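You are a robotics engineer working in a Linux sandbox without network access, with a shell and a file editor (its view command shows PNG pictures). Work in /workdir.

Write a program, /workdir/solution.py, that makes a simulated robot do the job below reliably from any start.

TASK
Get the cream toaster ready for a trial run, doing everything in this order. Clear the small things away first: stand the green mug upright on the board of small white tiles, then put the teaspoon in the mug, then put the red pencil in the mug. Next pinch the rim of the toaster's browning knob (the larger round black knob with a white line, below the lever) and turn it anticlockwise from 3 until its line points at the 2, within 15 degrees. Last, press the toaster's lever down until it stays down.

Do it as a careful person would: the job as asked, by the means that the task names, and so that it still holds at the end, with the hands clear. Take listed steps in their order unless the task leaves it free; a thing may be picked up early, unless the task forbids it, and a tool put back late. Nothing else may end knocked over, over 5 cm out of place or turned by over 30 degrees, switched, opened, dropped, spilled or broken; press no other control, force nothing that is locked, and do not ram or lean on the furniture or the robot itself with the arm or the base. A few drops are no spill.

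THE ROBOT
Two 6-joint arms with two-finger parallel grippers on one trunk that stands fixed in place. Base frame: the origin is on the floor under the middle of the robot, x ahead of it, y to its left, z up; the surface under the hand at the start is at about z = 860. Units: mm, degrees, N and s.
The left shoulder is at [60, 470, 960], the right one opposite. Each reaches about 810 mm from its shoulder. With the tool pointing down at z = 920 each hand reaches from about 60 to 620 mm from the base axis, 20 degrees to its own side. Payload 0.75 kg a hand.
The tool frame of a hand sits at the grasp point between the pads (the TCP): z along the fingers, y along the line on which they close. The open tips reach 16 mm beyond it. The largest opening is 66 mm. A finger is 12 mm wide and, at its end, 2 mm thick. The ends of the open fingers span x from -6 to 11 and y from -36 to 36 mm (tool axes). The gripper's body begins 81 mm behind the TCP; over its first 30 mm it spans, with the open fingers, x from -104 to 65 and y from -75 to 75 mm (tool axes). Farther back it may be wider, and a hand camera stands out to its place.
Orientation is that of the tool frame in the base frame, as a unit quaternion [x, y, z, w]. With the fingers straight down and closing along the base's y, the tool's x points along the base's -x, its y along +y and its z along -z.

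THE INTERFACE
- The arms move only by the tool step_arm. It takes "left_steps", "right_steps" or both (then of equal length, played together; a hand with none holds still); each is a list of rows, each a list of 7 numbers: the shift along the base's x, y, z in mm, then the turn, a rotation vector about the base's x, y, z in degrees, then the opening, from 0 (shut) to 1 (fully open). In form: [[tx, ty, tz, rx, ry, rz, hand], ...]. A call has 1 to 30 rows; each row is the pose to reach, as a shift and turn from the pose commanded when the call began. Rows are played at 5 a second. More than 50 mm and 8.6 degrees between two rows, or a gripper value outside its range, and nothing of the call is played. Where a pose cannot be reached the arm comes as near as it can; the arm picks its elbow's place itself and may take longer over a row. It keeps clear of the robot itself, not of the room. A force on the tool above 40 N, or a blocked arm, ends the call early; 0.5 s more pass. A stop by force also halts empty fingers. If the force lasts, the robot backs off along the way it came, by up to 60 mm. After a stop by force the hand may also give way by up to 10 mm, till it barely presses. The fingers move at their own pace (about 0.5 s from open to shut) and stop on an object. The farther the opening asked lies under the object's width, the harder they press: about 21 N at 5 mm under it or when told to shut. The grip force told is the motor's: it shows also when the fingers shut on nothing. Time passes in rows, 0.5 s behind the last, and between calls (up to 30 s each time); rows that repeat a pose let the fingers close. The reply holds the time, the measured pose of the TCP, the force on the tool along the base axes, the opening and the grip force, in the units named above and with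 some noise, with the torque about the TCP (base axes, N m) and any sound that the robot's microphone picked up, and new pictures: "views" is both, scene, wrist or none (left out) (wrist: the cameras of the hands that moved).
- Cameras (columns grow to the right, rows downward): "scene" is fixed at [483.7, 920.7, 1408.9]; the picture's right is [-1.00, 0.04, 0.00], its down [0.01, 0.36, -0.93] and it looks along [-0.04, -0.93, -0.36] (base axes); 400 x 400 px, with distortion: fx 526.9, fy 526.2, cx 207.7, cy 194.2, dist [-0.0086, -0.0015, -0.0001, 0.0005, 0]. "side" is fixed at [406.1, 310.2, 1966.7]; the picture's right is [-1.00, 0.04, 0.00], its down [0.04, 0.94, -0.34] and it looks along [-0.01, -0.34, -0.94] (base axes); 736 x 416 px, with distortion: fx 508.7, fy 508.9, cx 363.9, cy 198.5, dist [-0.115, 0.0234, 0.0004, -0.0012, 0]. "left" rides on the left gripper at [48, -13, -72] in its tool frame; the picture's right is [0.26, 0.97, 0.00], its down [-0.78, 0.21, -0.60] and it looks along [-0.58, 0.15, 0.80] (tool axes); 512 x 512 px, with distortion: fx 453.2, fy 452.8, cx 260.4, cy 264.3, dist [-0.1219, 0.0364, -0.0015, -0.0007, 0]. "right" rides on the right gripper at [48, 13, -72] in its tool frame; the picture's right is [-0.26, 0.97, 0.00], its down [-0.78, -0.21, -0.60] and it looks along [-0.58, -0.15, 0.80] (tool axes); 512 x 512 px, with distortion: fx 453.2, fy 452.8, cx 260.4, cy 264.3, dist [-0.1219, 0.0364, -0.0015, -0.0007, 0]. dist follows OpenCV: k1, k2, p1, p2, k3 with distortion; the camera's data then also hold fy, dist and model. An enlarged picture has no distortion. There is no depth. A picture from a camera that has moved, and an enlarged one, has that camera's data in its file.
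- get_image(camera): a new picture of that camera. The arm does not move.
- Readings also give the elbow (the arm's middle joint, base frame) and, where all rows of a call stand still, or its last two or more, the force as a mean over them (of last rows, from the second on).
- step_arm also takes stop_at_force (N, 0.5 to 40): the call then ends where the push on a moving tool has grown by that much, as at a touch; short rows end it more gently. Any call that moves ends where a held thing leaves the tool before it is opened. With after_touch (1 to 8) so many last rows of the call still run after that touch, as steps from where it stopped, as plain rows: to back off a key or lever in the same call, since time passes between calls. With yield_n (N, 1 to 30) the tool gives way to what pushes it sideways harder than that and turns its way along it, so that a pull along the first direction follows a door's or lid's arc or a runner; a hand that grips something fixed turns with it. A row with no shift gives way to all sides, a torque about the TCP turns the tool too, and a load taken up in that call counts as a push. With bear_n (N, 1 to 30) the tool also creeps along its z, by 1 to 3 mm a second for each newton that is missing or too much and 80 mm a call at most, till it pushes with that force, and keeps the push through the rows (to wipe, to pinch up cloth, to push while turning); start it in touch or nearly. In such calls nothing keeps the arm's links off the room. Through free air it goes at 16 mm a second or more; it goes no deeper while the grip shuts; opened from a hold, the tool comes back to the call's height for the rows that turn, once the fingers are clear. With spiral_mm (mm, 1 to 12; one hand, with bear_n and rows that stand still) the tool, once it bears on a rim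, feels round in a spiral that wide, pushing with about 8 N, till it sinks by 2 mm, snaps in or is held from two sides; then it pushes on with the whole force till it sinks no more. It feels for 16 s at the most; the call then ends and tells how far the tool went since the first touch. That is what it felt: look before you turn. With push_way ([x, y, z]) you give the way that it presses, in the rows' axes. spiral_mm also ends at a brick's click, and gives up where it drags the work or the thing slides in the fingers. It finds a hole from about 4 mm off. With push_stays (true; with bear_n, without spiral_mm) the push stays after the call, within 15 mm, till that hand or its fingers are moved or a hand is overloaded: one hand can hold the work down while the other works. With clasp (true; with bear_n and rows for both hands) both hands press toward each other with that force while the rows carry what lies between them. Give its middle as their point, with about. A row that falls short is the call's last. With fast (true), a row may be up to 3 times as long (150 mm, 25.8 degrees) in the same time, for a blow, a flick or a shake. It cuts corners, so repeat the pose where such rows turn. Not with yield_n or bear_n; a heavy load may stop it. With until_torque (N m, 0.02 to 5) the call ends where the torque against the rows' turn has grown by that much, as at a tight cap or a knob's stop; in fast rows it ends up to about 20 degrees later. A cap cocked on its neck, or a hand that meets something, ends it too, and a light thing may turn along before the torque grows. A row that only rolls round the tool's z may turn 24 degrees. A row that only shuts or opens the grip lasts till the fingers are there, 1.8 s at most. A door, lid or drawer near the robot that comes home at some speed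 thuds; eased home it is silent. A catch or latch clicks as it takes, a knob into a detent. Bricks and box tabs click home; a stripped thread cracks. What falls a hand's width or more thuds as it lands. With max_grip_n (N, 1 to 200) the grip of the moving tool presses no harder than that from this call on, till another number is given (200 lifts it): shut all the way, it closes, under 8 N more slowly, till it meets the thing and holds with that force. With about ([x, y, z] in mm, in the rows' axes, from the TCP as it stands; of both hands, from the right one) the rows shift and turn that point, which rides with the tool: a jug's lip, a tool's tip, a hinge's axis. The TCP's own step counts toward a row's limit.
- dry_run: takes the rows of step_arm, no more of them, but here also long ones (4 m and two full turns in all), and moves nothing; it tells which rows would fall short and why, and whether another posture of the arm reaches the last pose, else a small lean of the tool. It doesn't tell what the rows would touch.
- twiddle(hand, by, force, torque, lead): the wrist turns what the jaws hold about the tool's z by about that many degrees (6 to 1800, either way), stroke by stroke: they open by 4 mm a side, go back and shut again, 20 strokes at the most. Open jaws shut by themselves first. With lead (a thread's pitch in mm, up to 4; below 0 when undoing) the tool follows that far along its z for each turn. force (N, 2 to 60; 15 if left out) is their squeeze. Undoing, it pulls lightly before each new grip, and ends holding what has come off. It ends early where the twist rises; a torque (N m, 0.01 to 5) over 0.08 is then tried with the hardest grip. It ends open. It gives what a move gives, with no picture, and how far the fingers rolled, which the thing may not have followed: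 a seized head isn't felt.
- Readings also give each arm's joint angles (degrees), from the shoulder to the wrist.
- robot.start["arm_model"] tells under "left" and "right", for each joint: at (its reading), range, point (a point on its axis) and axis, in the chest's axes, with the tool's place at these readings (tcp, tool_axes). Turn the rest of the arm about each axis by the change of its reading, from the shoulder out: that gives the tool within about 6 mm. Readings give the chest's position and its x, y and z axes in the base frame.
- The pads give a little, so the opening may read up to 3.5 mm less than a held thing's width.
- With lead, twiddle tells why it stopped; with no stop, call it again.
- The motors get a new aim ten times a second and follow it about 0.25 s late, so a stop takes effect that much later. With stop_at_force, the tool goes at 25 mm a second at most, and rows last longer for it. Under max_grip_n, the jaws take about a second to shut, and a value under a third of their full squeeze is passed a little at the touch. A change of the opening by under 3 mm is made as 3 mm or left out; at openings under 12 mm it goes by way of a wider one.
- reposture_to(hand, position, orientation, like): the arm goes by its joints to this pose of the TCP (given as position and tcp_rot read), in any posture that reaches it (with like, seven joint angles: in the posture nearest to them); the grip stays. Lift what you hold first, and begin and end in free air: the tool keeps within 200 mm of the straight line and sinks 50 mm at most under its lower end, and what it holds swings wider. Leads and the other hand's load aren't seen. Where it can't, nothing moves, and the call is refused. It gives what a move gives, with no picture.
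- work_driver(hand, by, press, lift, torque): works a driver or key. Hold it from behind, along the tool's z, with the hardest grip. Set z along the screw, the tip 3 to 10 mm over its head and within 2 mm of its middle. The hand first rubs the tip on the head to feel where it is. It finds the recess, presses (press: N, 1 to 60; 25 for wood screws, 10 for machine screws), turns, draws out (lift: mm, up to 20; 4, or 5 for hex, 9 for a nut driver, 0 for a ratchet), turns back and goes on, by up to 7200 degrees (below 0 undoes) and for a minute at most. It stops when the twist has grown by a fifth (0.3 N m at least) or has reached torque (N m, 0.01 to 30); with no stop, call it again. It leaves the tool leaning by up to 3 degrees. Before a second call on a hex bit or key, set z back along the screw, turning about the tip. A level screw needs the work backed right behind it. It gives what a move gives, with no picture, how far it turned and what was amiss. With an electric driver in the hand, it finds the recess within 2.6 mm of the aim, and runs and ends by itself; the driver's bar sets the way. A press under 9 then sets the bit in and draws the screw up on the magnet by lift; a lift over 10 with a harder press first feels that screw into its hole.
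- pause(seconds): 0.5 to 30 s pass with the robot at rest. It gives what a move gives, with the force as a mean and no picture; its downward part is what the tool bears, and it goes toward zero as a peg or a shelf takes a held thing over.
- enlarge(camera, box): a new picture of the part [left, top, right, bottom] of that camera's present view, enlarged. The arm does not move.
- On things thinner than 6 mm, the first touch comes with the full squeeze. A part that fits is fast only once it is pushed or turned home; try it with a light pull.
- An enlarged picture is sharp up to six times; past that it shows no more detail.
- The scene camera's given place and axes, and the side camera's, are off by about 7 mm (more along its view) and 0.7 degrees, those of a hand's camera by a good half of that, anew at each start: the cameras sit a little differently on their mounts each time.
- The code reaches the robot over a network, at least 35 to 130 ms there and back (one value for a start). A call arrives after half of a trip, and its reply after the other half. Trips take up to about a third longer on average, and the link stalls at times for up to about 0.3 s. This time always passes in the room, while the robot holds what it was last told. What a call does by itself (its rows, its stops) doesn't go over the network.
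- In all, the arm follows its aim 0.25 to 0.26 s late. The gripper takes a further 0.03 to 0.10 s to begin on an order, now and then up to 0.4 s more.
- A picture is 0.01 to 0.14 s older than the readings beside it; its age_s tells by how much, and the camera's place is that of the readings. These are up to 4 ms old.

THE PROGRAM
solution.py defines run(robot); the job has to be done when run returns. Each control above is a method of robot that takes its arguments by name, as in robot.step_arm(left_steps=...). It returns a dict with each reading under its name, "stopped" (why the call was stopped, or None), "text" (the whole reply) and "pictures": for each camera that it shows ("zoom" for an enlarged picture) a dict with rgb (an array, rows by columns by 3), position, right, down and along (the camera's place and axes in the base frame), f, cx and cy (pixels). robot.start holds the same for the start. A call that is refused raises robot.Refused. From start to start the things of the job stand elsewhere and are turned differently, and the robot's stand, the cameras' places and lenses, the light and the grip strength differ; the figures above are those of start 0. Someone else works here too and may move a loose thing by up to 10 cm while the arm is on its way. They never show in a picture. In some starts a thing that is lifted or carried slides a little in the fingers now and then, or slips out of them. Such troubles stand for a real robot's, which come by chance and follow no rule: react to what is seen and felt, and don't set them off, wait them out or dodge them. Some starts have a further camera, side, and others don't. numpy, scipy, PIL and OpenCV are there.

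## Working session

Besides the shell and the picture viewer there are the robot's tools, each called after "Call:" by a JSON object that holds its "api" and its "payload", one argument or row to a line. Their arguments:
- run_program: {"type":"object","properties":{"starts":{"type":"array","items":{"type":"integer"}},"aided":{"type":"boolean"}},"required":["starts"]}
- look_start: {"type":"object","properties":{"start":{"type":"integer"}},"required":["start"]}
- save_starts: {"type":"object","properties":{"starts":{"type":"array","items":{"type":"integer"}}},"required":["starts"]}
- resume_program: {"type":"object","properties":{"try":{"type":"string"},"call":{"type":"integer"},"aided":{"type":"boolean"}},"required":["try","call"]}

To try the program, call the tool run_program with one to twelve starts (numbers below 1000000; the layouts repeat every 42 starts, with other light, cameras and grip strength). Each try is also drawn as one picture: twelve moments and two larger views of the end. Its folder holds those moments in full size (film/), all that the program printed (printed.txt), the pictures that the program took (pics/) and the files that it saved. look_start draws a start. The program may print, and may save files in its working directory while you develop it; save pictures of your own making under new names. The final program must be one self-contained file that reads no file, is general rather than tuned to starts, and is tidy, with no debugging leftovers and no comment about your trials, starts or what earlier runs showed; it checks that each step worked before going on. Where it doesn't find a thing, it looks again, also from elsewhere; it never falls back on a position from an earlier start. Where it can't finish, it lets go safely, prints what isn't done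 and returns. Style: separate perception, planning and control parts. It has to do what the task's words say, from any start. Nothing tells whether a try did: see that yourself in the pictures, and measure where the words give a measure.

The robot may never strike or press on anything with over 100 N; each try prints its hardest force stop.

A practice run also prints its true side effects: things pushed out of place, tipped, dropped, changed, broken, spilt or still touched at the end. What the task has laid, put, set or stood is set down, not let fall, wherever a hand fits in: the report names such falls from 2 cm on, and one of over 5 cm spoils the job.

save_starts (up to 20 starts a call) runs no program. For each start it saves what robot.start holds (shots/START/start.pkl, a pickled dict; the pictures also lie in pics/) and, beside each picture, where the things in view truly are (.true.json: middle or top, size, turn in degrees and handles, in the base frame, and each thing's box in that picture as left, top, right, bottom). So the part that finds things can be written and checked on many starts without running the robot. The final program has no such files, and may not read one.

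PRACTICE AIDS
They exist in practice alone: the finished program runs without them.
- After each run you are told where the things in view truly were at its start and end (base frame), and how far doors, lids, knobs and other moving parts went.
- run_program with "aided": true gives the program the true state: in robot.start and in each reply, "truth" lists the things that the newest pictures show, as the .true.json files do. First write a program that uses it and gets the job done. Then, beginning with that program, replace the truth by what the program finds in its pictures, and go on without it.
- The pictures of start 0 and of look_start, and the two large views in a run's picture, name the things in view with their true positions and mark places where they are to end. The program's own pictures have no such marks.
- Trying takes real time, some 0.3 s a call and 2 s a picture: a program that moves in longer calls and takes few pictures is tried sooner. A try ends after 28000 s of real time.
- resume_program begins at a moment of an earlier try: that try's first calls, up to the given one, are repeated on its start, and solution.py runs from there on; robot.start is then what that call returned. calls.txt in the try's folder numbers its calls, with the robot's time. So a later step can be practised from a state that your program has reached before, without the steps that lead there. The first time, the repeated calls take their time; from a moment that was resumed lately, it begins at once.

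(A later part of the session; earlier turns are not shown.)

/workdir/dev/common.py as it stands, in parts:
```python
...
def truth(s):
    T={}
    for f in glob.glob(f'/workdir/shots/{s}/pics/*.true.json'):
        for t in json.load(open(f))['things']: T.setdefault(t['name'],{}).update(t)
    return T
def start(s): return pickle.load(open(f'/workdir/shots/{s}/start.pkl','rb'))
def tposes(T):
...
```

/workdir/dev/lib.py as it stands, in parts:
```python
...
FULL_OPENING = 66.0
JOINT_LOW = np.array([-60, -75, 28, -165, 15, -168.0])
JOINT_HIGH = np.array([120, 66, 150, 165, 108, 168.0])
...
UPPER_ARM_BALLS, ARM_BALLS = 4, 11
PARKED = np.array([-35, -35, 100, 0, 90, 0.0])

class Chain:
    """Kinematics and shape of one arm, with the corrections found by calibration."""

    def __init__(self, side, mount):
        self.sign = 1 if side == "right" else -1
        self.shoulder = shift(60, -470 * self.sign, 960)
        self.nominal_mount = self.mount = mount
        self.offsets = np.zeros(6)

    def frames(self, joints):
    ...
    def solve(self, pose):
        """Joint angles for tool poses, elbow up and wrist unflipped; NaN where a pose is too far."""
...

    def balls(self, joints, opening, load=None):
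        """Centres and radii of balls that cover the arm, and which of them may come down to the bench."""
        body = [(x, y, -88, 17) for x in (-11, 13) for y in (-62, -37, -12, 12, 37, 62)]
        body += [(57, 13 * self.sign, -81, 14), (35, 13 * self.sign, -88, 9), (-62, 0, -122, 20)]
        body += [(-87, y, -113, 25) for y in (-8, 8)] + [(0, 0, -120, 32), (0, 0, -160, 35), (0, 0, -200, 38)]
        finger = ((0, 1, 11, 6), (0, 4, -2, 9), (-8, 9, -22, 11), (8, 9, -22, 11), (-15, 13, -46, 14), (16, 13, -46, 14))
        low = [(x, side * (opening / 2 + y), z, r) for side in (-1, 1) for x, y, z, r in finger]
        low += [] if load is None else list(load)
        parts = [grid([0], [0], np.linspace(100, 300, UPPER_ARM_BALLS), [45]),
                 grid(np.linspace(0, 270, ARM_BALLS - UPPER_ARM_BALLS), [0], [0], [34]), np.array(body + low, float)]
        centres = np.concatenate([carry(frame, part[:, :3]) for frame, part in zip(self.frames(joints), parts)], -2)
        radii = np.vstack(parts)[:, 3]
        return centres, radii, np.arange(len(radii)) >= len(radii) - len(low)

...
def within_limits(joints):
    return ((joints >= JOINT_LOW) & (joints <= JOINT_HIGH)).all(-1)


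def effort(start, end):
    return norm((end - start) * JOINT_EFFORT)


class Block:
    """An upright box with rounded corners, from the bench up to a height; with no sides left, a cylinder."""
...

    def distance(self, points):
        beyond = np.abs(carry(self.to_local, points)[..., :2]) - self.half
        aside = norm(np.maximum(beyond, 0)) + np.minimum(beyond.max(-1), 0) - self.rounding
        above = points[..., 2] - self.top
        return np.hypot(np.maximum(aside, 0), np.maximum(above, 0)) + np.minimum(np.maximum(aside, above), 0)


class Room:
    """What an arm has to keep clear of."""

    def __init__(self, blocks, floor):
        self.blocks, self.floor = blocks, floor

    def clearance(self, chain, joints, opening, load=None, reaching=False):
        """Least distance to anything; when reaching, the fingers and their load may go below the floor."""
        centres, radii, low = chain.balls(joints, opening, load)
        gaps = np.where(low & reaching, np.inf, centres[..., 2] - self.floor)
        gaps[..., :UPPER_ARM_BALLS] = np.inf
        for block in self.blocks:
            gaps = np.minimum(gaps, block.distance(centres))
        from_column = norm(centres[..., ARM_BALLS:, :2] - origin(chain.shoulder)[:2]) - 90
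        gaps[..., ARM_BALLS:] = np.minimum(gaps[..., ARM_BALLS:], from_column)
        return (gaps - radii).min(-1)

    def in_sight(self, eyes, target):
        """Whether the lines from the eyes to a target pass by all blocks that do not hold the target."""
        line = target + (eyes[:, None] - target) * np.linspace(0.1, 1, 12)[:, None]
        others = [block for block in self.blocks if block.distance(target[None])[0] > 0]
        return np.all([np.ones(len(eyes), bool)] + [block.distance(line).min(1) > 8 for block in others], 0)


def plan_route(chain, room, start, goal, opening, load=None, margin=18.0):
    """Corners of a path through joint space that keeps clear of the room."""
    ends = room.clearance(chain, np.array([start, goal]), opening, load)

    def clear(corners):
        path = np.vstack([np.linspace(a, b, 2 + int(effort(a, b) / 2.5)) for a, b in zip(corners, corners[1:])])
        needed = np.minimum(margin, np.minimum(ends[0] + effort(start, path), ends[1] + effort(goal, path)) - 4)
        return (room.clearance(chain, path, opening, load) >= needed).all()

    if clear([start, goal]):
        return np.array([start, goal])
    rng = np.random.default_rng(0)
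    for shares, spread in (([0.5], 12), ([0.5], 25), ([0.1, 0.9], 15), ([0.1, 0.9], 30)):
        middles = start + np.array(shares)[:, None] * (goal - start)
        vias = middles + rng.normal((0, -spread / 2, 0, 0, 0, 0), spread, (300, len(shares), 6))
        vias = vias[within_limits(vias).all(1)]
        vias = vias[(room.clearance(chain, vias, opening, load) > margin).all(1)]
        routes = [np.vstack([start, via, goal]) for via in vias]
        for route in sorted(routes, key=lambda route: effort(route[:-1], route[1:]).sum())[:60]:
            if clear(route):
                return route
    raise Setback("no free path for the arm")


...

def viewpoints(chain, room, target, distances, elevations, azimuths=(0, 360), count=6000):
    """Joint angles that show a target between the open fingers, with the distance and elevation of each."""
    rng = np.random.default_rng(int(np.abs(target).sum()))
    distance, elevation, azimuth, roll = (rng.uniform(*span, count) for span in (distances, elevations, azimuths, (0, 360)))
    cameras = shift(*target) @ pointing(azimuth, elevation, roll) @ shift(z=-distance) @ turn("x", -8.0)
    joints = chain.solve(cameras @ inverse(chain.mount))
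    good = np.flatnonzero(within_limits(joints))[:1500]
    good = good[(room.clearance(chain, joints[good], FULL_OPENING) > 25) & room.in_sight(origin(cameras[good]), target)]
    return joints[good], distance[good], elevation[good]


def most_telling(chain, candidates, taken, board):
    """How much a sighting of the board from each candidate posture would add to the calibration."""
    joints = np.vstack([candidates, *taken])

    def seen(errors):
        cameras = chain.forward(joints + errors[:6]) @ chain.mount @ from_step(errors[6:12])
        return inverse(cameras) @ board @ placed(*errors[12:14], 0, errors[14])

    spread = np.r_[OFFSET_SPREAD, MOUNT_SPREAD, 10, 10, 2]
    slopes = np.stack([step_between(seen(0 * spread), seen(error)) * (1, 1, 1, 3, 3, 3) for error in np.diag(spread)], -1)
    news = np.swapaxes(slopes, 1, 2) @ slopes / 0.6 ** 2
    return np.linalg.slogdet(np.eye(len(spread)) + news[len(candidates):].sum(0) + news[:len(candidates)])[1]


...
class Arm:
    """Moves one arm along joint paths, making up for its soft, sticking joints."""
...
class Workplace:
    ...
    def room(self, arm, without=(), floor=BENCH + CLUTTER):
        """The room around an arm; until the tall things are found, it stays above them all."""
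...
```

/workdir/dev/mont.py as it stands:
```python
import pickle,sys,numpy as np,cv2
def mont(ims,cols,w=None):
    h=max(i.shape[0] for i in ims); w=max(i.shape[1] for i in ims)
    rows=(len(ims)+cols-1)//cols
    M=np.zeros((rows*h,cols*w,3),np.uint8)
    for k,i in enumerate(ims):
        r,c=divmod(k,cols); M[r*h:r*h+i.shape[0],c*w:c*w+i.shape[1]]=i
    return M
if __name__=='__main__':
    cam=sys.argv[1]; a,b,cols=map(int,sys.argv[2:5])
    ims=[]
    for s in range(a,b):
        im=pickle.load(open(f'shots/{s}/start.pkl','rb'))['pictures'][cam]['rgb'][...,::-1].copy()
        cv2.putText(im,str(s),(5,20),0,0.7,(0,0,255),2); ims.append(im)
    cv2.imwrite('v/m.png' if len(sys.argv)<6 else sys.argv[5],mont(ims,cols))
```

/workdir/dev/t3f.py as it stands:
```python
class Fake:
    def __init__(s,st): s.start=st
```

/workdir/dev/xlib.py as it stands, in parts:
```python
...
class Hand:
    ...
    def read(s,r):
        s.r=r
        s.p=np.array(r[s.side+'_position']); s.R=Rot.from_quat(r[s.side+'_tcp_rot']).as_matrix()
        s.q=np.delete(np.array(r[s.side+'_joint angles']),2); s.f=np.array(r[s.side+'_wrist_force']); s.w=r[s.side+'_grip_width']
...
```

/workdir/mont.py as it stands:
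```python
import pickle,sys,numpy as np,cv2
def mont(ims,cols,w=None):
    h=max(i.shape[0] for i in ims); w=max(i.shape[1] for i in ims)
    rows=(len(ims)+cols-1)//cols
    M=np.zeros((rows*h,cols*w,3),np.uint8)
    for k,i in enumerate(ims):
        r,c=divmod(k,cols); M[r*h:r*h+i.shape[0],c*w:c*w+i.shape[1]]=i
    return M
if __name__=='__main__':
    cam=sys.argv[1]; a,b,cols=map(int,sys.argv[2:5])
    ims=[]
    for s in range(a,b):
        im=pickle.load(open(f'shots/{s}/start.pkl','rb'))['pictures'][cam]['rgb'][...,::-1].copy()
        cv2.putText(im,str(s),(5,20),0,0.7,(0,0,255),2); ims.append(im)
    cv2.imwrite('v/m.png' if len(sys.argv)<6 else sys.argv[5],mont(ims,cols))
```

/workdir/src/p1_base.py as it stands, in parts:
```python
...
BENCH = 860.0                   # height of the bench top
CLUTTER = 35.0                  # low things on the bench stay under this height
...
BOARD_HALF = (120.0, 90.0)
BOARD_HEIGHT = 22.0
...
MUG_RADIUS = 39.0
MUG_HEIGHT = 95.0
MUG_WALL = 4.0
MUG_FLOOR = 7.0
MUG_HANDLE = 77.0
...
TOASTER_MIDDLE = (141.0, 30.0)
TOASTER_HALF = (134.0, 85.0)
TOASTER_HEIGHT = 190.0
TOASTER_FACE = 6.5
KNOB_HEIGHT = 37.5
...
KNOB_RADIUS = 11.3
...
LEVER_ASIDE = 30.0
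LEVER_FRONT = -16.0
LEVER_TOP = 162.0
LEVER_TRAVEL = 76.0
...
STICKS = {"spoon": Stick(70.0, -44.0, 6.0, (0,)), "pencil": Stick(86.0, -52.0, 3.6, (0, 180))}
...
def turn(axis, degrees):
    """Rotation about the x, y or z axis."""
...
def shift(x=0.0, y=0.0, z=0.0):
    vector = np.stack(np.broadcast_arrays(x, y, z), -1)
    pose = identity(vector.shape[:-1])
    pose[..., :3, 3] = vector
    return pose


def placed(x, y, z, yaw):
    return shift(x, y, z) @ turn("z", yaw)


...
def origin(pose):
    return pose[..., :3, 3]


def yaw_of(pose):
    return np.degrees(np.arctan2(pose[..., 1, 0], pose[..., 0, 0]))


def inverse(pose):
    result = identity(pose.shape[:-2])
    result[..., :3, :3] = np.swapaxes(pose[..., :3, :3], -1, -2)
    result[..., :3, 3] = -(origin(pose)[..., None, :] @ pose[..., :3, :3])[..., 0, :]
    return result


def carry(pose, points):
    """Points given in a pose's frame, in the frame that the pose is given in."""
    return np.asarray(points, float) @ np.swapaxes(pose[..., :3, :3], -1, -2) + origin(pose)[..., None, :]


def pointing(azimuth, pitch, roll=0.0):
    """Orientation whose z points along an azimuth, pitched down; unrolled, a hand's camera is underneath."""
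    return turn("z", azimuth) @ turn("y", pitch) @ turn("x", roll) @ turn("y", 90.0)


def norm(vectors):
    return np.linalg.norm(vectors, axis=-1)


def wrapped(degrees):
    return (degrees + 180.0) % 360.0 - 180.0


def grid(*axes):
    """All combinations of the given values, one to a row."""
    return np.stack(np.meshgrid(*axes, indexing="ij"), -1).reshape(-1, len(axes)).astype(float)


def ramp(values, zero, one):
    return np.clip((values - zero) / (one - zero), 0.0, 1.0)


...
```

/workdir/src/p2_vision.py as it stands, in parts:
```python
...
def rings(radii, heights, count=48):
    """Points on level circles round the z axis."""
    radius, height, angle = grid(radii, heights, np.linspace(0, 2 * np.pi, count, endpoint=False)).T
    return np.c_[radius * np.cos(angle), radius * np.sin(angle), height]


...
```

```bash
cd /workdir && python - <<'E'
p='src/p3_plan.py'; s=open(p).read()
s=s.replace('''class Chain:
''','''def finger_balls(opening):
    """Centre and radius of balls that cover both fingers, in the tool frame."""
    finger = ((0, 1, 11, 6), (0, 4, -2, 9), (-8, 9, -22, 11), (8, 9, -22, 11), (-15, 13, -46, 14), (16, 13, -46, 14))
    return [(x, side * (opening / 2 + y), z, r) for side in (-1, 1) for x, y, z, r in finger]


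class Chain:
''')
s=s.replace('''        finger = ((0, 1, 11, 6), (0, 4, -2, 9), (-8, 9, -22, 11), (8, 9, -22, 11), (-15, 13, -46, 14), (16, 13, -46, 14))
        low = [(x, side * (opening / 2 + y), z, r) for side in (-1, 1) for x, y, z, r in finger]
        low += [] if load is None else list(load)
''','''        low = finger_balls(opening) + list(load)
''')
s=s.replace('load=None','load=()')
old=s[s.index('    def clearance('):s.index('    def in_sight')]
new='''    def distance(self, points):
        return np.min([block.distance(points) for block in self.blocks], 0)

    def clearance(self, chain, joints, opening, load=(), reaching=False):
        """Least distance to anything; when reaching, the fingers and their load may go below the floor."""
        centres, radii, low = chain.balls(joints, opening, load)
        gaps = np.where(low & reaching, np.inf, centres[..., 2] - self.floor)
        gaps[..., :UPPER_ARM_BALLS] = np.inf
        from_column = norm(centres[..., ARM_BALLS:, :2] - origin(chain.shoulder)[:2]) - 90
        gaps[..., ARM_BALLS:] = np.minimum(gaps[..., ARM_BALLS:], from_column)
        return (np.minimum(gaps, self.distance(centres)) - radii).min(-1)

'''
s=s.replace(old,new)
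old=s[s.index('def viewpoints('):s.index('def most_telling')]
new='''def viewpoints(chain, room, points, wish, opening=FULL_OPENING, load=()):
    """Postures that show some points, and how far each falls short of the wish (distance, elevation, azimuths)."""
    target, (distance, elevation, azimuths) = points.mean(0), wish
    spans = ((0.85 * distance, distance + 220), (max(10, elevation - 35), min(88, elevation + 25)), azimuths,
             (0, 360), (-20, 2), (-10, 10))
    rng = np.random.default_rng(int(1000 * np.abs(target).sum()))
    far, steep, azimuth, roll, raised, aside = (rng.uniform(*span, 20000) for span in spans)
    cameras = shift(*target) @ pointing(azimuth, steep, roll) @ shift(z=-far) @ turn("x", raised) @ turn("y", aside)
    joints = chain.solve(cameras @ inverse(chain.mount))
    good = np.flatnonzero(within_limits(joints))[:2000]
    good = good[(room.clearance(chain, joints[good], opening, load) > 22) & room.in_sight(origin(cameras[good]), target)]

    rays = carry(inverse(cameras[good]), points)
    rays /= norm(rays)[..., None]
    balls = np.array(finger_balls(opening))
    centres = carry(inverse(chain.mount), balls[:, :3])
    covered = (rays @ centres.T > np.sqrt(norm(centres) ** 2 - (balls[:, 3] + 3) ** 2)).any(-1)
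    outside = np.abs(rays[..., :2]).max(-1) > 0.5 * rays[..., 2]
    lost = (covered | outside).mean(1)
    return joints[good], 0.4 * np.abs(far[good] - distance) + 1.2 * np.abs(steep[good] - elevation) + 400 * lost


'''
s=s.replace(old,new)
open(p,'w').write(s)
E
cat > src/p3b_grasps.py <<'E'


# ------------------------------------------------------------------------------------------ holds

DOWN = turn("y", 180.0)
FROM_TIPS = shift(-3, 0, -16)       # leads from the middle of the fingers' ends to the TCP
RIM_OPENING, STICK_OPENING, KNOB_OPENING = 32.0, 36.0, 42.0
APPROACH = 55.0                     # height from which the hand comes down on a thing
RELAY_COST = 60.0

Plan = namedtuple("Plan", "cost hold stations")     # the tool's pose in a thing's frame, and that thing's poses


def strain(chain, room, poses, opening, load=()):
    """Cost of sequences of tool poses: it grows near obstacles and joint limits, and is infinite beyond them."""
    joints = chain.solve(poses)
    slack = np.minimum(joints - JOINT_LOW, JOINT_HIGH - joints).min((-2, -1))
    cost, fits = np.full(slack.shape, np.inf), slack > 0
    gap = room.clearance(chain, joints[fits], opening, load, reaching=True).min(-1)
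    way = effort(joints[fits][:, :-1], joints[fits][:, 1:]).sum(-1)
    cost[fits] = np.where(gap > 3, 200 / np.maximum(gap, 3) + 80 / (slack[fits] + 3) + way / 15, np.inf)
    return cost


def cheapest(costs):
    index = np.unravel_index(costs.argmin(), costs.shape)
    return costs[index], *index


def from_above(poses):
    """The way down to each tool pose, up to just before the touch."""
    return shift(z=np.array([APPROACH, 8])) @ poses[..., None, :, :]


def plan_mug_move(chain, room, mug, goal):
    """Pinch the mug's wall at the rim, the hand leaning along it, and carry it low and level to a goal."""
    around, side, tilt = grid(np.arange(45, 316, 10), (-90, 90), np.arange(-52, 53, 4)).T
    on_wall = shift(MUG_RADIUS - MUG_WALL / 2 - (tilt / 28) ** 2, 0, MUG_HEIGHT - 18 + np.abs(tilt) / 12)
    holds = (turn("z", around) @ on_wall @ turn("z", side) @ DOWN @ shift(tilt * np.abs(tilt) / 125)
             @ turn("y", tilt) @ FROM_TIPS)
    picking = strain(chain, room, shift(z=np.array([APPROACH, 0])) @ (mug @ holds)[:, None], RIM_OPENING) + (tilt / 9) ** 2
    some = np.argsort(picking)[:120]

    shares = np.array([0, 0.25, 0.5, 0.75, 1, 1])
    x, y, _ = (origin(mug) + shares[:, None] * (goal - origin(mug))).T
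    z = np.r_[[BENCH + CLUTTER + 12] * 5, goal[2]]
    stations = placed(x, y, z, yaw_of(mug) + np.arange(-120, 121, 10)[:, None] * shares)
    outline = np.vstack([rings([MUG_RADIUS], [50], 16), (MUG_HANDLE, 0, 50)])
    gaps = room.distance(carry(stations[:, :-1], outline)).min(-1)
    brushing = 8 * np.maximum(np.minimum(gaps[:, 0], 20) - gaps.min(1), 0)
    carrying = strain(chain, room.without("handle"), stations @ holds[some, None, None], RIM_OPENING)
    cost, hold, way = cheapest(picking[some, None] + carrying + brushing)
    return Plan(cost, holds[some[hold]], stations[way])


def stick_holds(stick, rolls):
    """Fingertips on the surface, across the stick near its rear end; unrolled, the hand's camera is behind."""
    roll, tilt = grid(rolls, np.arange(-30, 31, 10)).T
    low_corner = 5 * np.abs(np.sin(np.radians(tilt)))
    return shift(stick.pinch, 0, low_corner) @ turn("z", roll) @ DOWN @ turn("y", tilt) @ FROM_TIPS


def stick_balls(stick, hold):
    """Balls that cover a held stick, in the tool frame."""
    centres = carry(inverse(hold), grid(np.linspace(-stick.half, stick.half, 8), [0], [stick.axis]))
    return np.c_[centres, np.full(len(centres), 12.0)]


def stick_picks(chain, room, stick, poses, holds):
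    """Cost of taking a stick at each pose, for each of its likenesses and each hold."""
    alike = poses[..., None, :, :] @ turn("z", np.array(stick.likenesses, float))
    return strain(chain, room, from_above(alike[..., None, :, :] @ holds), STICK_OPENING)


def plan_insertion(chain, room, stick, hold, mug):
    """Lower a held stick, front end first, from above the mug to its floor."""
    azimuth, lean = grid(np.arange(0, 360, 10), np.arange(-20, 21, 5)).T
    heights = np.array([MUG_HEIGHT + 30, MUG_HEIGHT / 2, MUG_FLOOR + 4])
    aside = -44 * np.tan(np.radians(lean))[:, None] * (0, 0.5, 1)
    stations = (shift(*origin(mug)) @ turn("z", azimuth[:, None]) @ shift(aside, 0, heights)
                @ turn("y", 90 + lean[:, None]) @ shift(-stick.half, 0, -stick.axis))
    cost, way = cheapest(strain(chain, room, stations @ hold, STICK_OPENING) + (lean / 8) ** 2)
    return Plan(cost, hold, stations[way])


def plan_stick_move(chain, room, stick, pose, mug):
    """Take a stick so that the same hand can put it in the mug; the first station is where it lies."""
    holds = stick_holds(stick, [0])
    insertions = [plan_insertion(chain, room, stick, hold, mug) for hold in holds]
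    cost, like, hold = cheapest(stick_picks(chain, room, stick, pose, holds) + [plan.cost for plan in insertions])
    return Plan(cost, holds[hold], [pose @ turn("z", stick.likenesses[like]), *insertions[hold].stations])


def plan_stick_relay(chain, room, stick, pose, places, onward):
    """Lay a stick down at one of some places, given the cost of going on from each."""
    holds = stick_holds(stick, [0, 180])
    laying = stick_picks(chain, room, stick._replace(likenesses=(0,)), places, holds)
    way = norm(origin(places) - origin(pose)) / 30
    cost, place, like, hold = cheapest(stick_picks(chain, room, stick, pose, holds) + laying + (onward + way)[:, None, None])
    return Plan(cost + RELAY_COST, holds[hold], [pose @ turn("z", stick.likenesses[like]), places[place]])


def onward_costs(chain, room, stick, places, mug):
    """Cost for one hand of bringing a stick from each of some places into the mug."""
    holds = stick_holds(stick, [0])
    insertions = [plan_insertion(chain, room, stick, hold, mug).cost for hold in holds]
    return (stick_picks(chain, room, stick, places, holds) + insertions).min((1, 2))


def plan_knob_turn(chain, room, toaster, by):
    """Pinch the knob's rim, coming down at a slant, and turn it clockwise by an angle."""
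    pitch, middle, roll = grid(np.arange(12, 45, 4), np.arange(-40, 41, 5), (0, 180)).T
    holds = turn("x", middle - by / 2) @ shift(TOASTER_FACE - 4 - pitch / 16) @ pointing(0, pitch, roll) @ FROM_TIPS
    stations = toaster @ shift(z=KNOB_HEIGHT) @ turn("x", np.linspace(0, by, 5))
    turning = shift(-8) @ stations @ holds[:, None]
    poses = np.concatenate([turning[:, :1] @ shift(z=-35), turning, turning[:, -1:] @ shift(z=-35)], 1)
    cost, hold = cheapest(strain(chain, room, poses, KNOB_OPENING) + (pitch / 12) ** 2)
    return Plan(cost, holds[hold], stations)


def plan_lever_press(chain, room, toaster):
    """Push the lever's paddle straight down with the shut fingertips."""
    azimuth, pitch, roll = grid(np.arange(-30, 31, 10), np.arange(35, 66, 5), (0, 180)).T
    holds = shift(LEVER_FRONT + 12.5, 0, 5 * np.cos(np.radians(pitch))) @ pointing(azimuth, pitch, roll) @ FROM_TIPS
    stations = toaster @ shift(0, LEVER_ASIDE, LEVER_TOP - np.array([-20, 0, LEVER_TRAVEL / 2, LEVER_TRAVEL + 5]))
    cost, hold = cheapest(strain(chain, room, stations @ holds[:, None], 0.0) + ((pitch - 52) / 8) ** 2 + (azimuth / 12) ** 2)
    return Plan(cost, holds[hold], stations)
E
python - <<'E'
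p='/workdir/src/p3_plan.py'; s=open(p).read()
s=s.replace('''    """What an arm has to keep clear of."""

    def __init__(self, blocks, floor):
        self.blocks, self.floor = blocks, floor

    def distance(self, points):
        return np.min([block.distance(points) for block in self.blocks], 0)
''','''    """What an arm has to keep clear of: named blocks, and a floor that lies above the low things."""

    def __init__(self, blocks, floor):
        self.blocks, self.floor = blocks, floor

    def without(self, *names, floor=None):
        return Room({name: block for name, block in self.blocks.items() if name not in names}, floor or self.floor)

    def distance(self, points):
        return np.min([block.distance(points) for block in self.blocks.values()], 0)
''').replace('others = [block for block in self.blocks if','others = [block for block in self.blocks.values() if')
s=s.replace('''def plan_route(''','''def room_around(chain, poses, filled):
    """The room around an arm, with the other arm parked; until the tall things are found, it stays above them all."""
    idle = shift(60, 470 * chain.sign) @ turn("z", -chain.sign * PARKED[0])
    blocks = {"arm": Block(idle @ shift(80), (230, 95), 2000, 80)}
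    if "board" in poses:
        blocks["board"] = Block(poses["board"], BOARD_HALF, BENCH + BOARD_HEIGHT)
    if "toaster" in poses:
        blocks["toaster"] = Block(poses["toaster"] @ shift(*TOASTER_MIDDLE), TOASTER_HALF, BENCH + TOASTER_HEIGHT, 30)
        blocks["knobs"] = Block(poses["toaster"] @ shift(2, 28), (7, 40), BENCH + KNOB_HEIGHT + KNOB_RADIUS)
        blocks["lever"] = Block(poses["toaster"] @ shift(0, LEVER_ASIDE), (-LEVER_FRONT, 17), BENCH + LEVER_TOP)
    if "mug" in poses:
        rim = poses["mug"][2, 3] + MUG_HEIGHT
        blocks["mug"] = Block(poses["mug"], (MUG_RADIUS,) * 2, rim, MUG_RADIUS)
        blocks["handle"] = Block(poses["mug"] @ shift(55), (MUG_HANDLE - 55, 7), rim - 8)
        if filled:
            blocks["contents"] = Block(poses["mug"], (MUG_RADIUS + filled / 2,) * 2, rim + filled, MUG_RADIUS + filled / 2)
    return Room(blocks, BENCH + (CLUTTER if "toaster" in poses and "mug" in poses else TOASTER_HEIGHT + 10))


def plan_route(''')
open(p,'w').write(s)
E
cat > build.sh <<'E'
#!/bin/bash
# usage: build.sh [extra file]  -> solution.py
cd /workdir; BASE="src/p1_base.py src/p2_vision.py src/p3_plan.py src/p3b_grasps.py src/p4_control.py src/p5_task.py"
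cat $BASE ${@} > solution.py; cat $BASE > dev/lib.py
E
./build.sh; cd dev; cat > t12.py <<'E'
from common import *
from t3f import Fake
def pit(p): return np.degrees(np.arcsin(-p[2,2]))
for s in range(40):
    st=start(s); P=tposes(truth(s)); C=[Arm(Fake(st),k).chain for k in('left','right')]; t=time.time(); out=f'{s:2d}'
    pl=[plan_mug_move(c,room_around(c,P,0).without('mug'),P['mug'],origin(P['board'])) for c in C]; i=np.argmin([p.cost for p in pl]); p=pl[i]
    out+=' mug %s %4.0f tilt %3.0f cam%s'%('LR'[i],p.cost,90-pit(p.hold),'^' if p.hold[2,0]>0 else 'v'); P['mug']=p.stations[-1]
    for k,f in(('spoon',0),('pencil',35)):
        pl=[plan_stick_move(c,room_around(c,P,f),STICKS[k],P[k],P['mug']) for c in C]; i=np.argmin([p.cost for p in pl]); p=pl[i]
        out+=' | %s %s %4.0f th %3.0f pitch %3.0f'%(k,'LR'[i],p.cost,np.degrees(np.arcsin(p.hold[0,2])),pit(p.stations[-1]@p.hold))
    pl=[plan_knob_turn(c,room_around(c,P,60).without('knobs','lever',floor=BENCH),P['toaster'],-50) for c in C]; i=np.argmin([p.cost for p in pl]); p=pl[i]
    out+=' | knob %s %4.0f cone %3.0f'%('LR'[i],p.cost,np.degrees(np.arccos(p.hold[0,2])))
    pl=[plan_lever_press(c,room_around(c,P,60).without('lever'),P['toaster']) for c in C]; i=np.argmin([p.cost for p in pl]); p=pl[i]
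    out+=' | lever %s %4.0f pitch %3.0f'%('LR'[i],p.cost,pit(p.hold))
    print(out,'%.1fs'%(time.time()-t),flush=True)
E
python t12.py
```

```text
 0 mug L  inf tilt  52 camv | spoon R   25 th  10 pitch  10 | pencil R   35 th  20 pitch  20 | knob R   30 cone  28 | lever R   24 pitch  50 0.3s
 1 mug L   34 tilt  28 cam^ | spoon L   22 th  20 pitch  25 | pencil L  inf th  30 pitch  30 | knob R   31 cone  28 | lever L   27 pitch  40 0.5s
 2 mug L   41 tilt  40 cam^ | spoon L  inf th  30 pitch  30 | pencil L  inf th  30 pitch  30 | knob R   32 cone  28 | lever R   31 pitch  35 0.4s
 3 mug L   45 tilt  40 cam^ | spoon L  inf th  30 pitch  30 | pencil R   46 th  30 pitch  20 | knob R   30 cone  28 | lever R   23 pitch  50 0.4s
 4 mug L   34 tilt  32 cam^ | spoon R   43 th  30 pitch  10 | pencil L  inf th  30 pitch  30 | knob R   30 cone  28 | lever R   25 pitch  45 0.4s
 5 mug L  inf tilt  52 camv | spoon L   22 th  20 pitch  20 | pencil L  inf th  30 pitch  30 | knob L   46 cone  28 | lever L   30 pitch  35 0.2s
 6 mug L   37 tilt  32 cam^ | spoon L   25 th  20 pitch  25 | pencil R   49 th  20 pitch  15 | knob R   29 cone  28 | lever R   24 pitch  45 0.5s
 7 mug L   46 tilt  44 cam^ | spoon L  inf th  30 pitch  30 | pencil L  inf th  30 pitch  30 | knob R   32 cone  28 | lever R   29 pitch  40 0.3s
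 8 mug L   29 tilt  20 camv | spoon L  inf th  30 pitch  30 | pencil R   74 th  30 pitch  15 | knob R   29 cone  28 | lever R   24 pitch  45 0.5s
 9 mug L   46 tilt  44 cam^ | spoon L   32 th   0 pitch  10 | pencil L   31 th  20 pitch  25 | knob L   34 cone  24 | lever L   28 pitch  40 0.3s
10 mug L   35 tilt  32 cam^ | spoon L   22 th  20 pitch  20 | pencil L  inf th  30 pitch  30 | knob R   32 cone  28 | lever L   30 pitch  35 0.5s
11 mug L   36 tilt  32 cam^ | spoon L   45 th   0 pitch  10 | pencil L   34 th  30 pitch  30 | knob R   31 cone  28 | lever L   28 pitch  40 0.5s
12 mug L   44 tilt  32 cam^ | spoon L   29 th   0 pitch  10 | pencil L  inf th  30 pitch  30 | knob R   32 cone  28 | lever L   29 pitch  40 0.3s
13 mug L   33 tilt  28 camv | spoon L   23 th  20 pitch  20 | pencil R   56 th  30 pitch  15 | knob R   30 cone  28 | lever R   25 pitch  45 0.5s
14 mug L   37 tilt  32 cam^ | spoon L   25 th  10 pitch  20 | pencil L  inf th  30 pitch  30 | knob L   33 cone  24 | lever L   27 pitch  45 0.4s
15 mug L   62 tilt  44 camv | spoon L   22 th  20 pitch  20 | pencil L  inf th  30 pitch  30 | knob R   29 cone  28 | lever R   24 pitch  45 0.3s
16 mug L   37 tilt  36 cam^ | spoon L  inf th  30 pitch  30 | pencil R   58 th  30 pitch  15 | knob R   30 cone  28 | lever R   24 pitch  45 0.5s
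17 mug L   36 tilt  32 cam^ | spoon L   25 th  10 pitch  20 | pencil L  inf th  30 pitch  30 | knob R   29 cone  28 | lever R   24 pitch  45 0.4s
18 mug L   27 tilt  24 cam^ | spoon L   21 th  20 pitch  20 | pencil L  inf th  30 pitch  30 | knob R   29 cone  28 | lever R   24 pitch  45 0.5s
19 mug L   29 tilt  24 cam^ | spoon L   21 th  20 pitch  20 | pencil R   57 th  30 pitch  15 | knob R   31 cone  28 | lever L   27 pitch  40 0.5s
20 mug L   26 tilt  24 cam^ | spoon L  inf th  30 pitch  30 | pencil L  inf th  30 pitch  30 | knob R   33 cone  28 | lever L   28 pitch  40 0.5s
21 mug L   64 tilt  48 camv | spoon L   80 th -10 pitch   5 | pencil L  inf th  30 pitch  30 | knob R   31 cone  28 | lever R   27 pitch  40 0.3s
22 mug L   48 tilt  44 camv | spoon L  inf th  30 pitch  30 | pencil L  inf th  30 pitch  30 | knob R   30 cone  28 | lever R   26 pitch  45 0.3s
23 mug L   77 tilt  52 cam^ | spoon L   27 th  10 pitch  15 | pencil L  inf th  30 pitch  30 | knob R   35 cone  24 | lever L   34 pitch  35 0.2s
24 mug L   27 tilt  20 cam^ | spoon L   22 th  20 pitch  25 | pencil R   62 th  30 pitch  15 | knob R   29 cone  28 | lever R   24 pitch  45 0.5s
25 mug L   38 tilt  36 cam^ | spoon R   23 th  20 pitch  20 | pencil R   34 th  20 pitch  20 | knob R   30 cone  28 | lever R   25 pitch  45 0.4s
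26 mug L   58 tilt  44 camv | spoon L   22 th  20 pitch  25 | pencil L   34 th  30 pitch  30 | knob R   32 cone  28 | lever R   30 pitch  35 0.3s
27 mug L   82 tilt  52 camv | spoon R   33 th  20 pitch  10 | pencil R   71 th  30 pitch  15 | knob R   30 cone  28 | lever R   23 pitch  50 0.2s
28 mug L   35 tilt  28 cam^ | spoon R   43 th  30 pitch  10 | pencil L  inf th  30 pitch  30 | knob R   30 cone  28 | lever R   24 pitch  45 0.4s
29 mug L   42 tilt  36 camv | spoon L   29 th  10 pitch  20 | pencil L  inf th  30 pitch  30 | knob R   33 cone  28 | lever L   27 pitch  40 0.4s
30 mug L   42 tilt  40 cam^ | spoon L  inf th  30 pitch  30 | pencil L   30 th  20 pitch  25 | knob R   29 cone  28 | lever R   24 pitch  45 0.4s
31 mug L   44 tilt  40 cam^ | spoon R   35 th   0 pitch  10 | pencil R   48 th  20 pitch  20 | knob R   30 cone  28 | lever R   23 pitch  50 0.4s
32 mug R   61 tilt  44 camv | spoon R   21 th  20 pitch  20 | pencil R   30 th  20 pitch  25 | knob R   32 cone  28 | lever R   24 pitch  50 0.3s
33 mug L   31 tilt  24 camv | spoon L   29 th  10 pitch  20 | pencil R   60 th  30 pitch  15 | knob R   29 cone  28 | lever R   24 pitch  45 0.5s
34 mug L   46 tilt  44 cam^ | spoon L   27 th  10 pitch  15 | pencil L  inf th  30 pitch  30 | knob R   30 cone  28 | lever R   26 pitch  45 0.3s
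35 mug L   27 tilt  24 cam^ | spoon L   22 th  20 pitch  20 | pencil L  inf th  30 pitch  30 | knob R   29 cone  28 | lever R   24 pitch  45 0.5s
36 mug L   45 tilt  40 camv | spoon L   22 th  20 pitch  25 | pencil L  inf th  30 pitch  30 | knob L   31 cone  28 | lever L   25 pitch  45 0.3s
37 mug L   40 tilt  36 cam^ | spoon L  inf th  30 pitch  30 | pencil L  inf th  30 pitch  30 | knob L   33 cone  28 | lever L   26 pitch  45 0.4s
38 mug L  inf tilt  52 camv | spoon L  inf th  30 pitch  30 | pencil R   31 th  20 pitch  25 | knob R   32 cone  28 | lever R   24 pitch  50 0.3s
39 mug R   59 tilt  48 cam^ | spoon R   20 th  20 pitch  20 | pencil R   32 th  20 pitch  25 | knob R   31 cone  28 | lever R   24 pitch  50 0.4s
```

```bash
cd /workdir/dev; cat > t13.py <<'E'
from common import *
print(truth(0)['mug'])
rows=[]
for s in range(40):
    P=tposes(truth(s)); m=origin(P['mug']); b=origin(P['board']); t=origin(P['toaster'])
    L=m[:2]-(60,470); Rr=m[:2]-(60,-470)
    rows.append((norm(L),s,m[:2],wrapped(yaw_of(P['mug'])-np.degrees(np.arctan2(-L[1],-L[0]))),norm(Rr),m[:2]-t[:2],b[:2]))
for r in sorted(rows,key=lambda r:-r[0])[:16]: print('dL %.0f start %d'%r[:2],r[2],'handle vs dir to L shoulder %.0f dR %.0f'%r[3:5],'rel toaster',r[5],'board',r[6])
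print(start(0)['arm_model']['left'])
E
python t13.py
```

```text
{'name': 'mug', 'centre': [608.0, -30.0, 907.0], 'size': [116.0, 78.0, 95.0], 'yaw': -161.0, 'tilt': 0, 'foot_top_z': [860.0, 955.0], 'handles': [[557.0, -48.0, 915.0]], 'box': [472, 279, 522, 366]}
dL 826 start 38 [663.4 -94.8] handle vs dir to L shoulder -55 dR 710 rel toaster [112.4 182.2] board [411.  83.]
dL 770 start 32 [611.7 -66.6] handle vs dir to L shoulder 33 dR 683 rel toaster [ 60.7 213.4] board [411.  61.]
dL 758 start 39 [603.7 -58.8] handle vs dir to L shoulder -152 dR 682 rel toaster [ 51.7 194.2] board [380.  16.]
dL 751 start 0 [626.  -23.8] handle vs dir to L shoulder 60 dR 721 rel toaster [ 75.  195.2] board [397. 157.]
dL 733 start 5 [749.  219.8] handle vs dir to L shoulder 119 dR 975 rel toaster [147.5 215.8] board [433. 341.]
dL 725 start 23 [718.3 166.7] handle vs dir to L shoulder -145 dR 916 rel toaster [116.3 191.7] board [470. 305.]
dL 718 start 27 [613.7  12.2] handle vs dir to L shoulder 19 dR 734 rel toaster [ 61.7 183.2] board [438. 201.]
dL 701 start 21 [666.7 118.4] handle vs dir to L shoulder 19 dR 845 rel toaster [ 93.7 198.4] board [410. 272.]
dL 697 start 15 [654.4 106.1] handle vs dir to L shoulder 16 dR 828 rel toaster [139.4 186.1] board [384. 250.]
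dL 691 start 7 [669.7 144.9] handle vs dir to L shoulder 125 dR 866 rel toaster [ 67.7 223.9] board [430. 264.]
dL 689 start 9 [708.8 239.3] handle vs dir to L shoulder 126 dR 961 rel toaster [117.8 219.3] board [398. 342.]
dL 688 start 34 [661.3 135. ] handle vs dir to L shoulder 118 dR 853 rel toaster [109.3 213. ] board [420. 252.]
dL 687 start 26 [669.1 151.9] handle vs dir to L shoulder -4 dR 871 rel toaster [117.1 183.9] board [394. 331.]
dL 686 start 22 [658.8 135.6] handle vs dir to L shoulder 63 dR 852 rel toaster [106.8 204.6] board [401. 289.]
dL 684 start 3 [593.  42.] handle vs dir to L shoulder -144 dR 739 rel toaster [ 41. 198.] board [373. 206.]
dL 683 start 31 [583.1  30.4] handle vs dir to L shoulder -113 dR 724 rel toaster [ 31.1 197.4] board [402. 181.]
{'at': [-0.07, -18.06, 0.0, 86.31, 0.02, 112.23, 0.13], 'range': [[-175.0, 175.0], [-104.0, 70.0], [0.0, 0.0], [2.0, 178.0], [-175.0, 175.0], [-105.0, 126.0], [-175.0, 175.0]], 'point': [[60.0, 470.0, -48.0], [60.0, 470.0, 0.0], [60.0, 470.0, 0.0], [23.6, 470.0, 303.7], [209.4, 470.2, 377.8], [302.2, 470.3, 414.9], [301.4, 470.2, 310.1]], 'axis': [[0.0, 0.0, -1.0], [-0.0012, 1.0, 0.0], [0.0, 0.0, 0.0], [-0.0012, 1.0, 0.0], [-0.9288, -0.0011, -0.3706], [-0.001, 1.0, -0.0004], [0.0083, 0.0004, 1.0]], 'slides': [False, False, False, False, False, False, False], 'tcp': [300.7, 470.2, 215.1], 'tool_axes': [[-1.0, -0.004, 0.0075], [-0.004, 1.0, -0.0003], [-0.0075, -0.0004, -1.0]]}
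```

```bash
cd /workdir && python - <<'E'
p='src/p3b_grasps.py'; s=open(p).read()
old=s[s.index('def plan_mug_move'):s.index('def stick_holds')]
new='''def plan_mug_move(chain, room, mug, goal):
    """Pinch the mug's wall at the rim and carry it low to a goal.

    To reach far, the hand tilts along the wall; beyond that it leans across it, and the mug leans along at first.
    """
    around, side, tilt, lean = grid(np.arange(45, 316, 10), (-90, 90), np.arange(-48, 49, 6), np.arange(0, 41, 8)).T
    on_wall = turn("z", around) @ shift(MUG_RADIUS - MUG_WALL / 2 - (tilt / 28) ** 2, 0, MUG_HEIGHT - 8)
    holds = (on_wall @ turn("z", side) @ DOWN @ shift(tilt * np.abs(tilt) / 125, 0, 10 - np.abs(tilt) / 12)
             @ turn("y", tilt) @ FROM_TIPS)
    shares = np.array([0, 0, 0.25, 0.5, 0.75, 1, 1])
    leaning = on_wall[:, None] @ turn("y", lean[:, None] * ramp(shares, 0.7, 0)) @ inverse(on_wall)[:, None]
    picking = strain(chain, room, from_above(mug @ leaning[:, 0] @ holds, 0), RIM_OPENING) + (tilt / 9) ** 2 + lean
    some = np.argsort(picking)[:100]

    x, y, _ = (origin(mug) + shares[:, None] * (goal - origin(mug))).T
    z = np.r_[mug[2, 3], [BENCH + CLUTTER + 12] * 5, goal[2]]
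    stations = placed(x, y, z, yaw_of(mug) + np.arange(-120, 121, 10)[:, None] * shares) @ leaning[some, None]
    outline = np.vstack([rings([MUG_RADIUS], (10, 90), 12), (MUG_HANDLE, 0, 50)])
    around_mug = room.without("handle", "board")
    gaps = around_mug.distance(carry(stations, outline)).min((-2, -1))
    brushing = 8 * np.maximum(min(around_mug.distance(carry(mug, outline)).min(), 20) - gaps, 0)
    carrying = strain(chain, room.without("handle"), stations @ holds[some, None, None], RIM_OPENING)
    cost, hold, way = cheapest(picking[some, None] + carrying + brushing)
    return Plan(cost, holds[some[hold]], stations[hold, way])


'''
s=s.replace(old,new)
s=s.replace('''def from_above(poses):
    """The way down to each tool pose, up to just before the touch."""
    return shift(z=np.array([APPROACH, 8])) @ poses[..., None, :, :]''','''def from_above(poses, short=8):
    """The way down to each tool pose, ending a little short of it."""
    return shift(z=np.array([APPROACH, short])) @ poses[..., None, :, :]''')
s=s.replace('holds = stick_holds(stick, [0])','holds = stick_holds(stick, ROLLS)').replace('RELAY_COST = 60.0','RELAY_COST = 60.0\nROLLS = [0, 180]')
open(p,'w').write(s)
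E
./build.sh; cd dev; cat > t12.py <<'E'
from common import *
from t3f import Fake
def pit(p): return np.degrees(np.arcsin(-p[2,2]))
for s in range(40):
    st=start(s); P=tposes(truth(s)); C=[Arm(Fake(st),k).chain for k in('left','right')]; t=time.time(); out=f'{s:2d}'
    pl=[plan_mug_move(c,room_around(c,P,0).without('mug'),P['mug'],origin(P['board'])) for c in C]; i=np.argmin([p.cost for p in pl]); p=pl[i]
    out+=' mug %s %4.0f tilt %3.0f cam%s lean %2.0f turn %4.0f'%('LR'[i],p.cost,90-pit(p.hold),'^' if p.hold[2,0]>0 else 'v',np.degrees(np.arccos(min(1,p.stations[0][2,2]))),wrapped(yaw_of(p.stations[-1])-yaw_of(P['mug']))); P['mug']=p.stations[-1]
    for k,f in(('spoon',0),('pencil',35)):
        pl=[plan_stick_move(c,room_around(c,P,f),STICKS[k],P[k],P['mug']) for c in C]; i=np.argmin([p.cost for p in pl]); p=pl[i]
        out+=' | %s %s %4.0f th %3.0f pitch %3.0f %s'%(k,'LR'[i],p.cost,np.degrees(np.arcsin(p.hold[0,2])),pit(p.stations[-1]@p.hold),'^' if p.hold[0,0]<0 else 'v') if p.cost<1e9 else ' | %s'%k+' '*28
    print(out,'%.1fs'%(time.time()-t),flush=True)
E
python t12.py
```

```text
 0 mug R  102 tilt  48 camv lean 32 turn   20 | spoon R   24 th  20 pitch  15 v | pencil R   28 th  20 pitch  20 v 0.8s
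 1 mug L   34 tilt  30 cam^ lean  0 turn  -50 | spoon L   19 th  20 pitch  20 v | pencil                             0.9s
 2 mug L   41 tilt  36 cam^ lean  0 turn  -70 | spoon                             | pencil                             0.9s
 3 mug L   45 tilt  42 cam^ lean  0 turn  -60 | spoon                             | pencil R   34 th  20 pitch  15 v 1.0s
 4 mug L   35 tilt  30 cam^ lean  0 turn   70 | spoon R   32 th  20 pitch  -0 v | pencil R   60 th  30 pitch  10 v 0.9s
 5 mug L   70 tilt  18 cam^ lean 40 turn   60 | spoon L   19 th  20 pitch  20 v | pencil                             0.9s
 6 mug L   37 tilt  36 cam^ lean  0 turn  -60 | spoon L   22 th  20 pitch  20 v | pencil R   48 th  30 pitch  20 v 0.9s
 7 mug L   47 tilt  42 cam^ lean  0 turn   70 | spoon                             | pencil R   74 th  20 pitch  -0 v 0.9s
 8 mug L   33 tilt  24 camv lean  0 turn  -70 | spoon                             | pencil R   59 th  20 pitch  10 v 1.0s
 9 mug L   46 tilt  42 cam^ lean  0 turn   70 | spoon L   32 th   0 pitch  10 ^ | pencil L   29 th  20 pitch  25 v 0.8s
10 mug L   36 tilt  30 cam^ lean  0 turn  -50 | spoon L   19 th  20 pitch  20 v | pencil                             0.9s
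11 mug L   37 tilt  36 cam^ lean  0 turn  -60 | spoon L   41 th -10 pitch  -5 v | pencil L   34 th  30 pitch  30 ^ 0.9s
12 mug L   46 tilt  30 cam^ lean  0 turn  -80 | spoon L   24 th  -0 pitch   5 v | pencil                             0.9s
13 mug L   33 tilt  30 camv lean  0 turn  -90 | spoon L   21 th  20 pitch  20 v | pencil R   51 th  30 pitch  15 v 1.0s
14 mug L   38 tilt  36 camv lean  0 turn -100 | spoon L   23 th  10 pitch  15 v | pencil                             0.9s
15 mug L   63 tilt  48 camv lean  0 turn  -90 | spoon L   21 th  20 pitch  20 v | pencil R   55 th  30 pitch  10 v 0.9s
16 mug L   38 tilt  36 cam^ lean  0 turn  -70 | spoon                             | pencil R   53 th  30 pitch  10 v 0.9s
17 mug L   36 tilt  30 cam^ lean  0 turn  -70 | spoon L   22 th  10 pitch  15 v | pencil R   57 th  30 pitch  10 v 1.0s
18 mug L   27 tilt  24 cam^ lean  0 turn  -70 | spoon L   21 th  20 pitch  20 ^ | pencil R   54 th  30 pitch  10 v 1.0s
19 mug L   30 tilt  24 cam^ lean  0 turn  -70 | spoon L   18 th  20 pitch  20 v | pencil R   45 th  20 pitch  10 v 1.0s
20 mug L   28 tilt  24 cam^ lean  0 turn  -60 | spoon                             | pencil R   68 th  20 pitch  -0 v 0.9s
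21 mug L   65 tilt  48 camv lean  0 turn  -90 | spoon L   43 th -10 pitch  -5 v | pencil                             0.9s
22 mug L   49 tilt  42 camv lean  0 turn -100 | spoon                             | pencil                             0.9s
23 mug L   65 tilt  12 cam^ lean 40 turn  -30 | spoon L   24 th  -0 pitch   5 v | pencil                             0.9s
24 mug L   28 tilt  24 cam^ lean  0 turn  -50 | spoon L   20 th  20 pitch  25 v | pencil R   51 th  30 pitch  15 v 0.9s
25 mug L   39 tilt  36 cam^ lean  0 turn   50 | spoon R   21 th  20 pitch  20 v | pencil R   28 th  20 pitch  20 v 1.0s
26 mug L   60 tilt  42 camv lean  0 turn -100 | spoon L   19 th  20 pitch  25 v | pencil L   30 th  30 pitch  30 v 0.8s
27 mug L   81 tilt  48 cam^ lean  8 turn   70 | spoon R   30 th  20 pitch   5 v | pencil R   71 th  30 pitch  15 ^ 0.9s
28 mug L   38 tilt  30 cam^ lean  0 turn  -60 | spoon R   34 th  20 pitch   5 v | pencil R   61 th  30 pitch  10 v 1.0s
29 mug L   42 tilt  36 camv lean  0 turn -100 | spoon L   29 th  10 pitch  20 ^ | pencil                             0.9s
30 mug L   44 tilt  42 cam^ lean  0 turn   60 | spoon                             | pencil L   30 th  20 pitch  25 ^ 0.9s
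31 mug L   45 tilt  42 cam^ lean  0 turn  -60 | spoon R   28 th  -0 pitch  -0 v | pencil R   37 th  20 pitch  15 v 1.0s
32 mug R   63 tilt  42 camv lean  0 turn   20 | spoon R   19 th  20 pitch  20 v | pencil R   23 th  20 pitch  20 v 1.0s
33 mug L   34 tilt  24 cam^ lean  0 turn  -70 | spoon L   29 th  -0 pitch   5 v | pencil R   50 th  30 pitch  15 v 1.0s
34 mug L   46 tilt  42 cam^ lean  0 turn   70 | spoon L   24 th  10 pitch  15 v | pencil                             0.9s
35 mug L   28 tilt  24 cam^ lean  0 turn  -70 | spoon L   21 th  20 pitch  20 v | pencil                             1.0s
36 mug L   46 tilt  42 camv lean  0 turn  -80 | spoon L   20 th  20 pitch  25 v | pencil                             0.9s
37 mug L   41 tilt  36 cam^ lean  0 turn   80 | spoon                             | pencil                             0.9s
38 mug R  148 tilt  30 camv lean 32 turn   10 | spoon                             | pencil R   24 th  20 pitch  20 v 0.9s
39 mug R   60 tilt  48 cam^ lean  0 turn  -10 | spoon R   17 th  20 pitch  20 v | pencil R   26 th  20 pitch  20 v 1.1s
```

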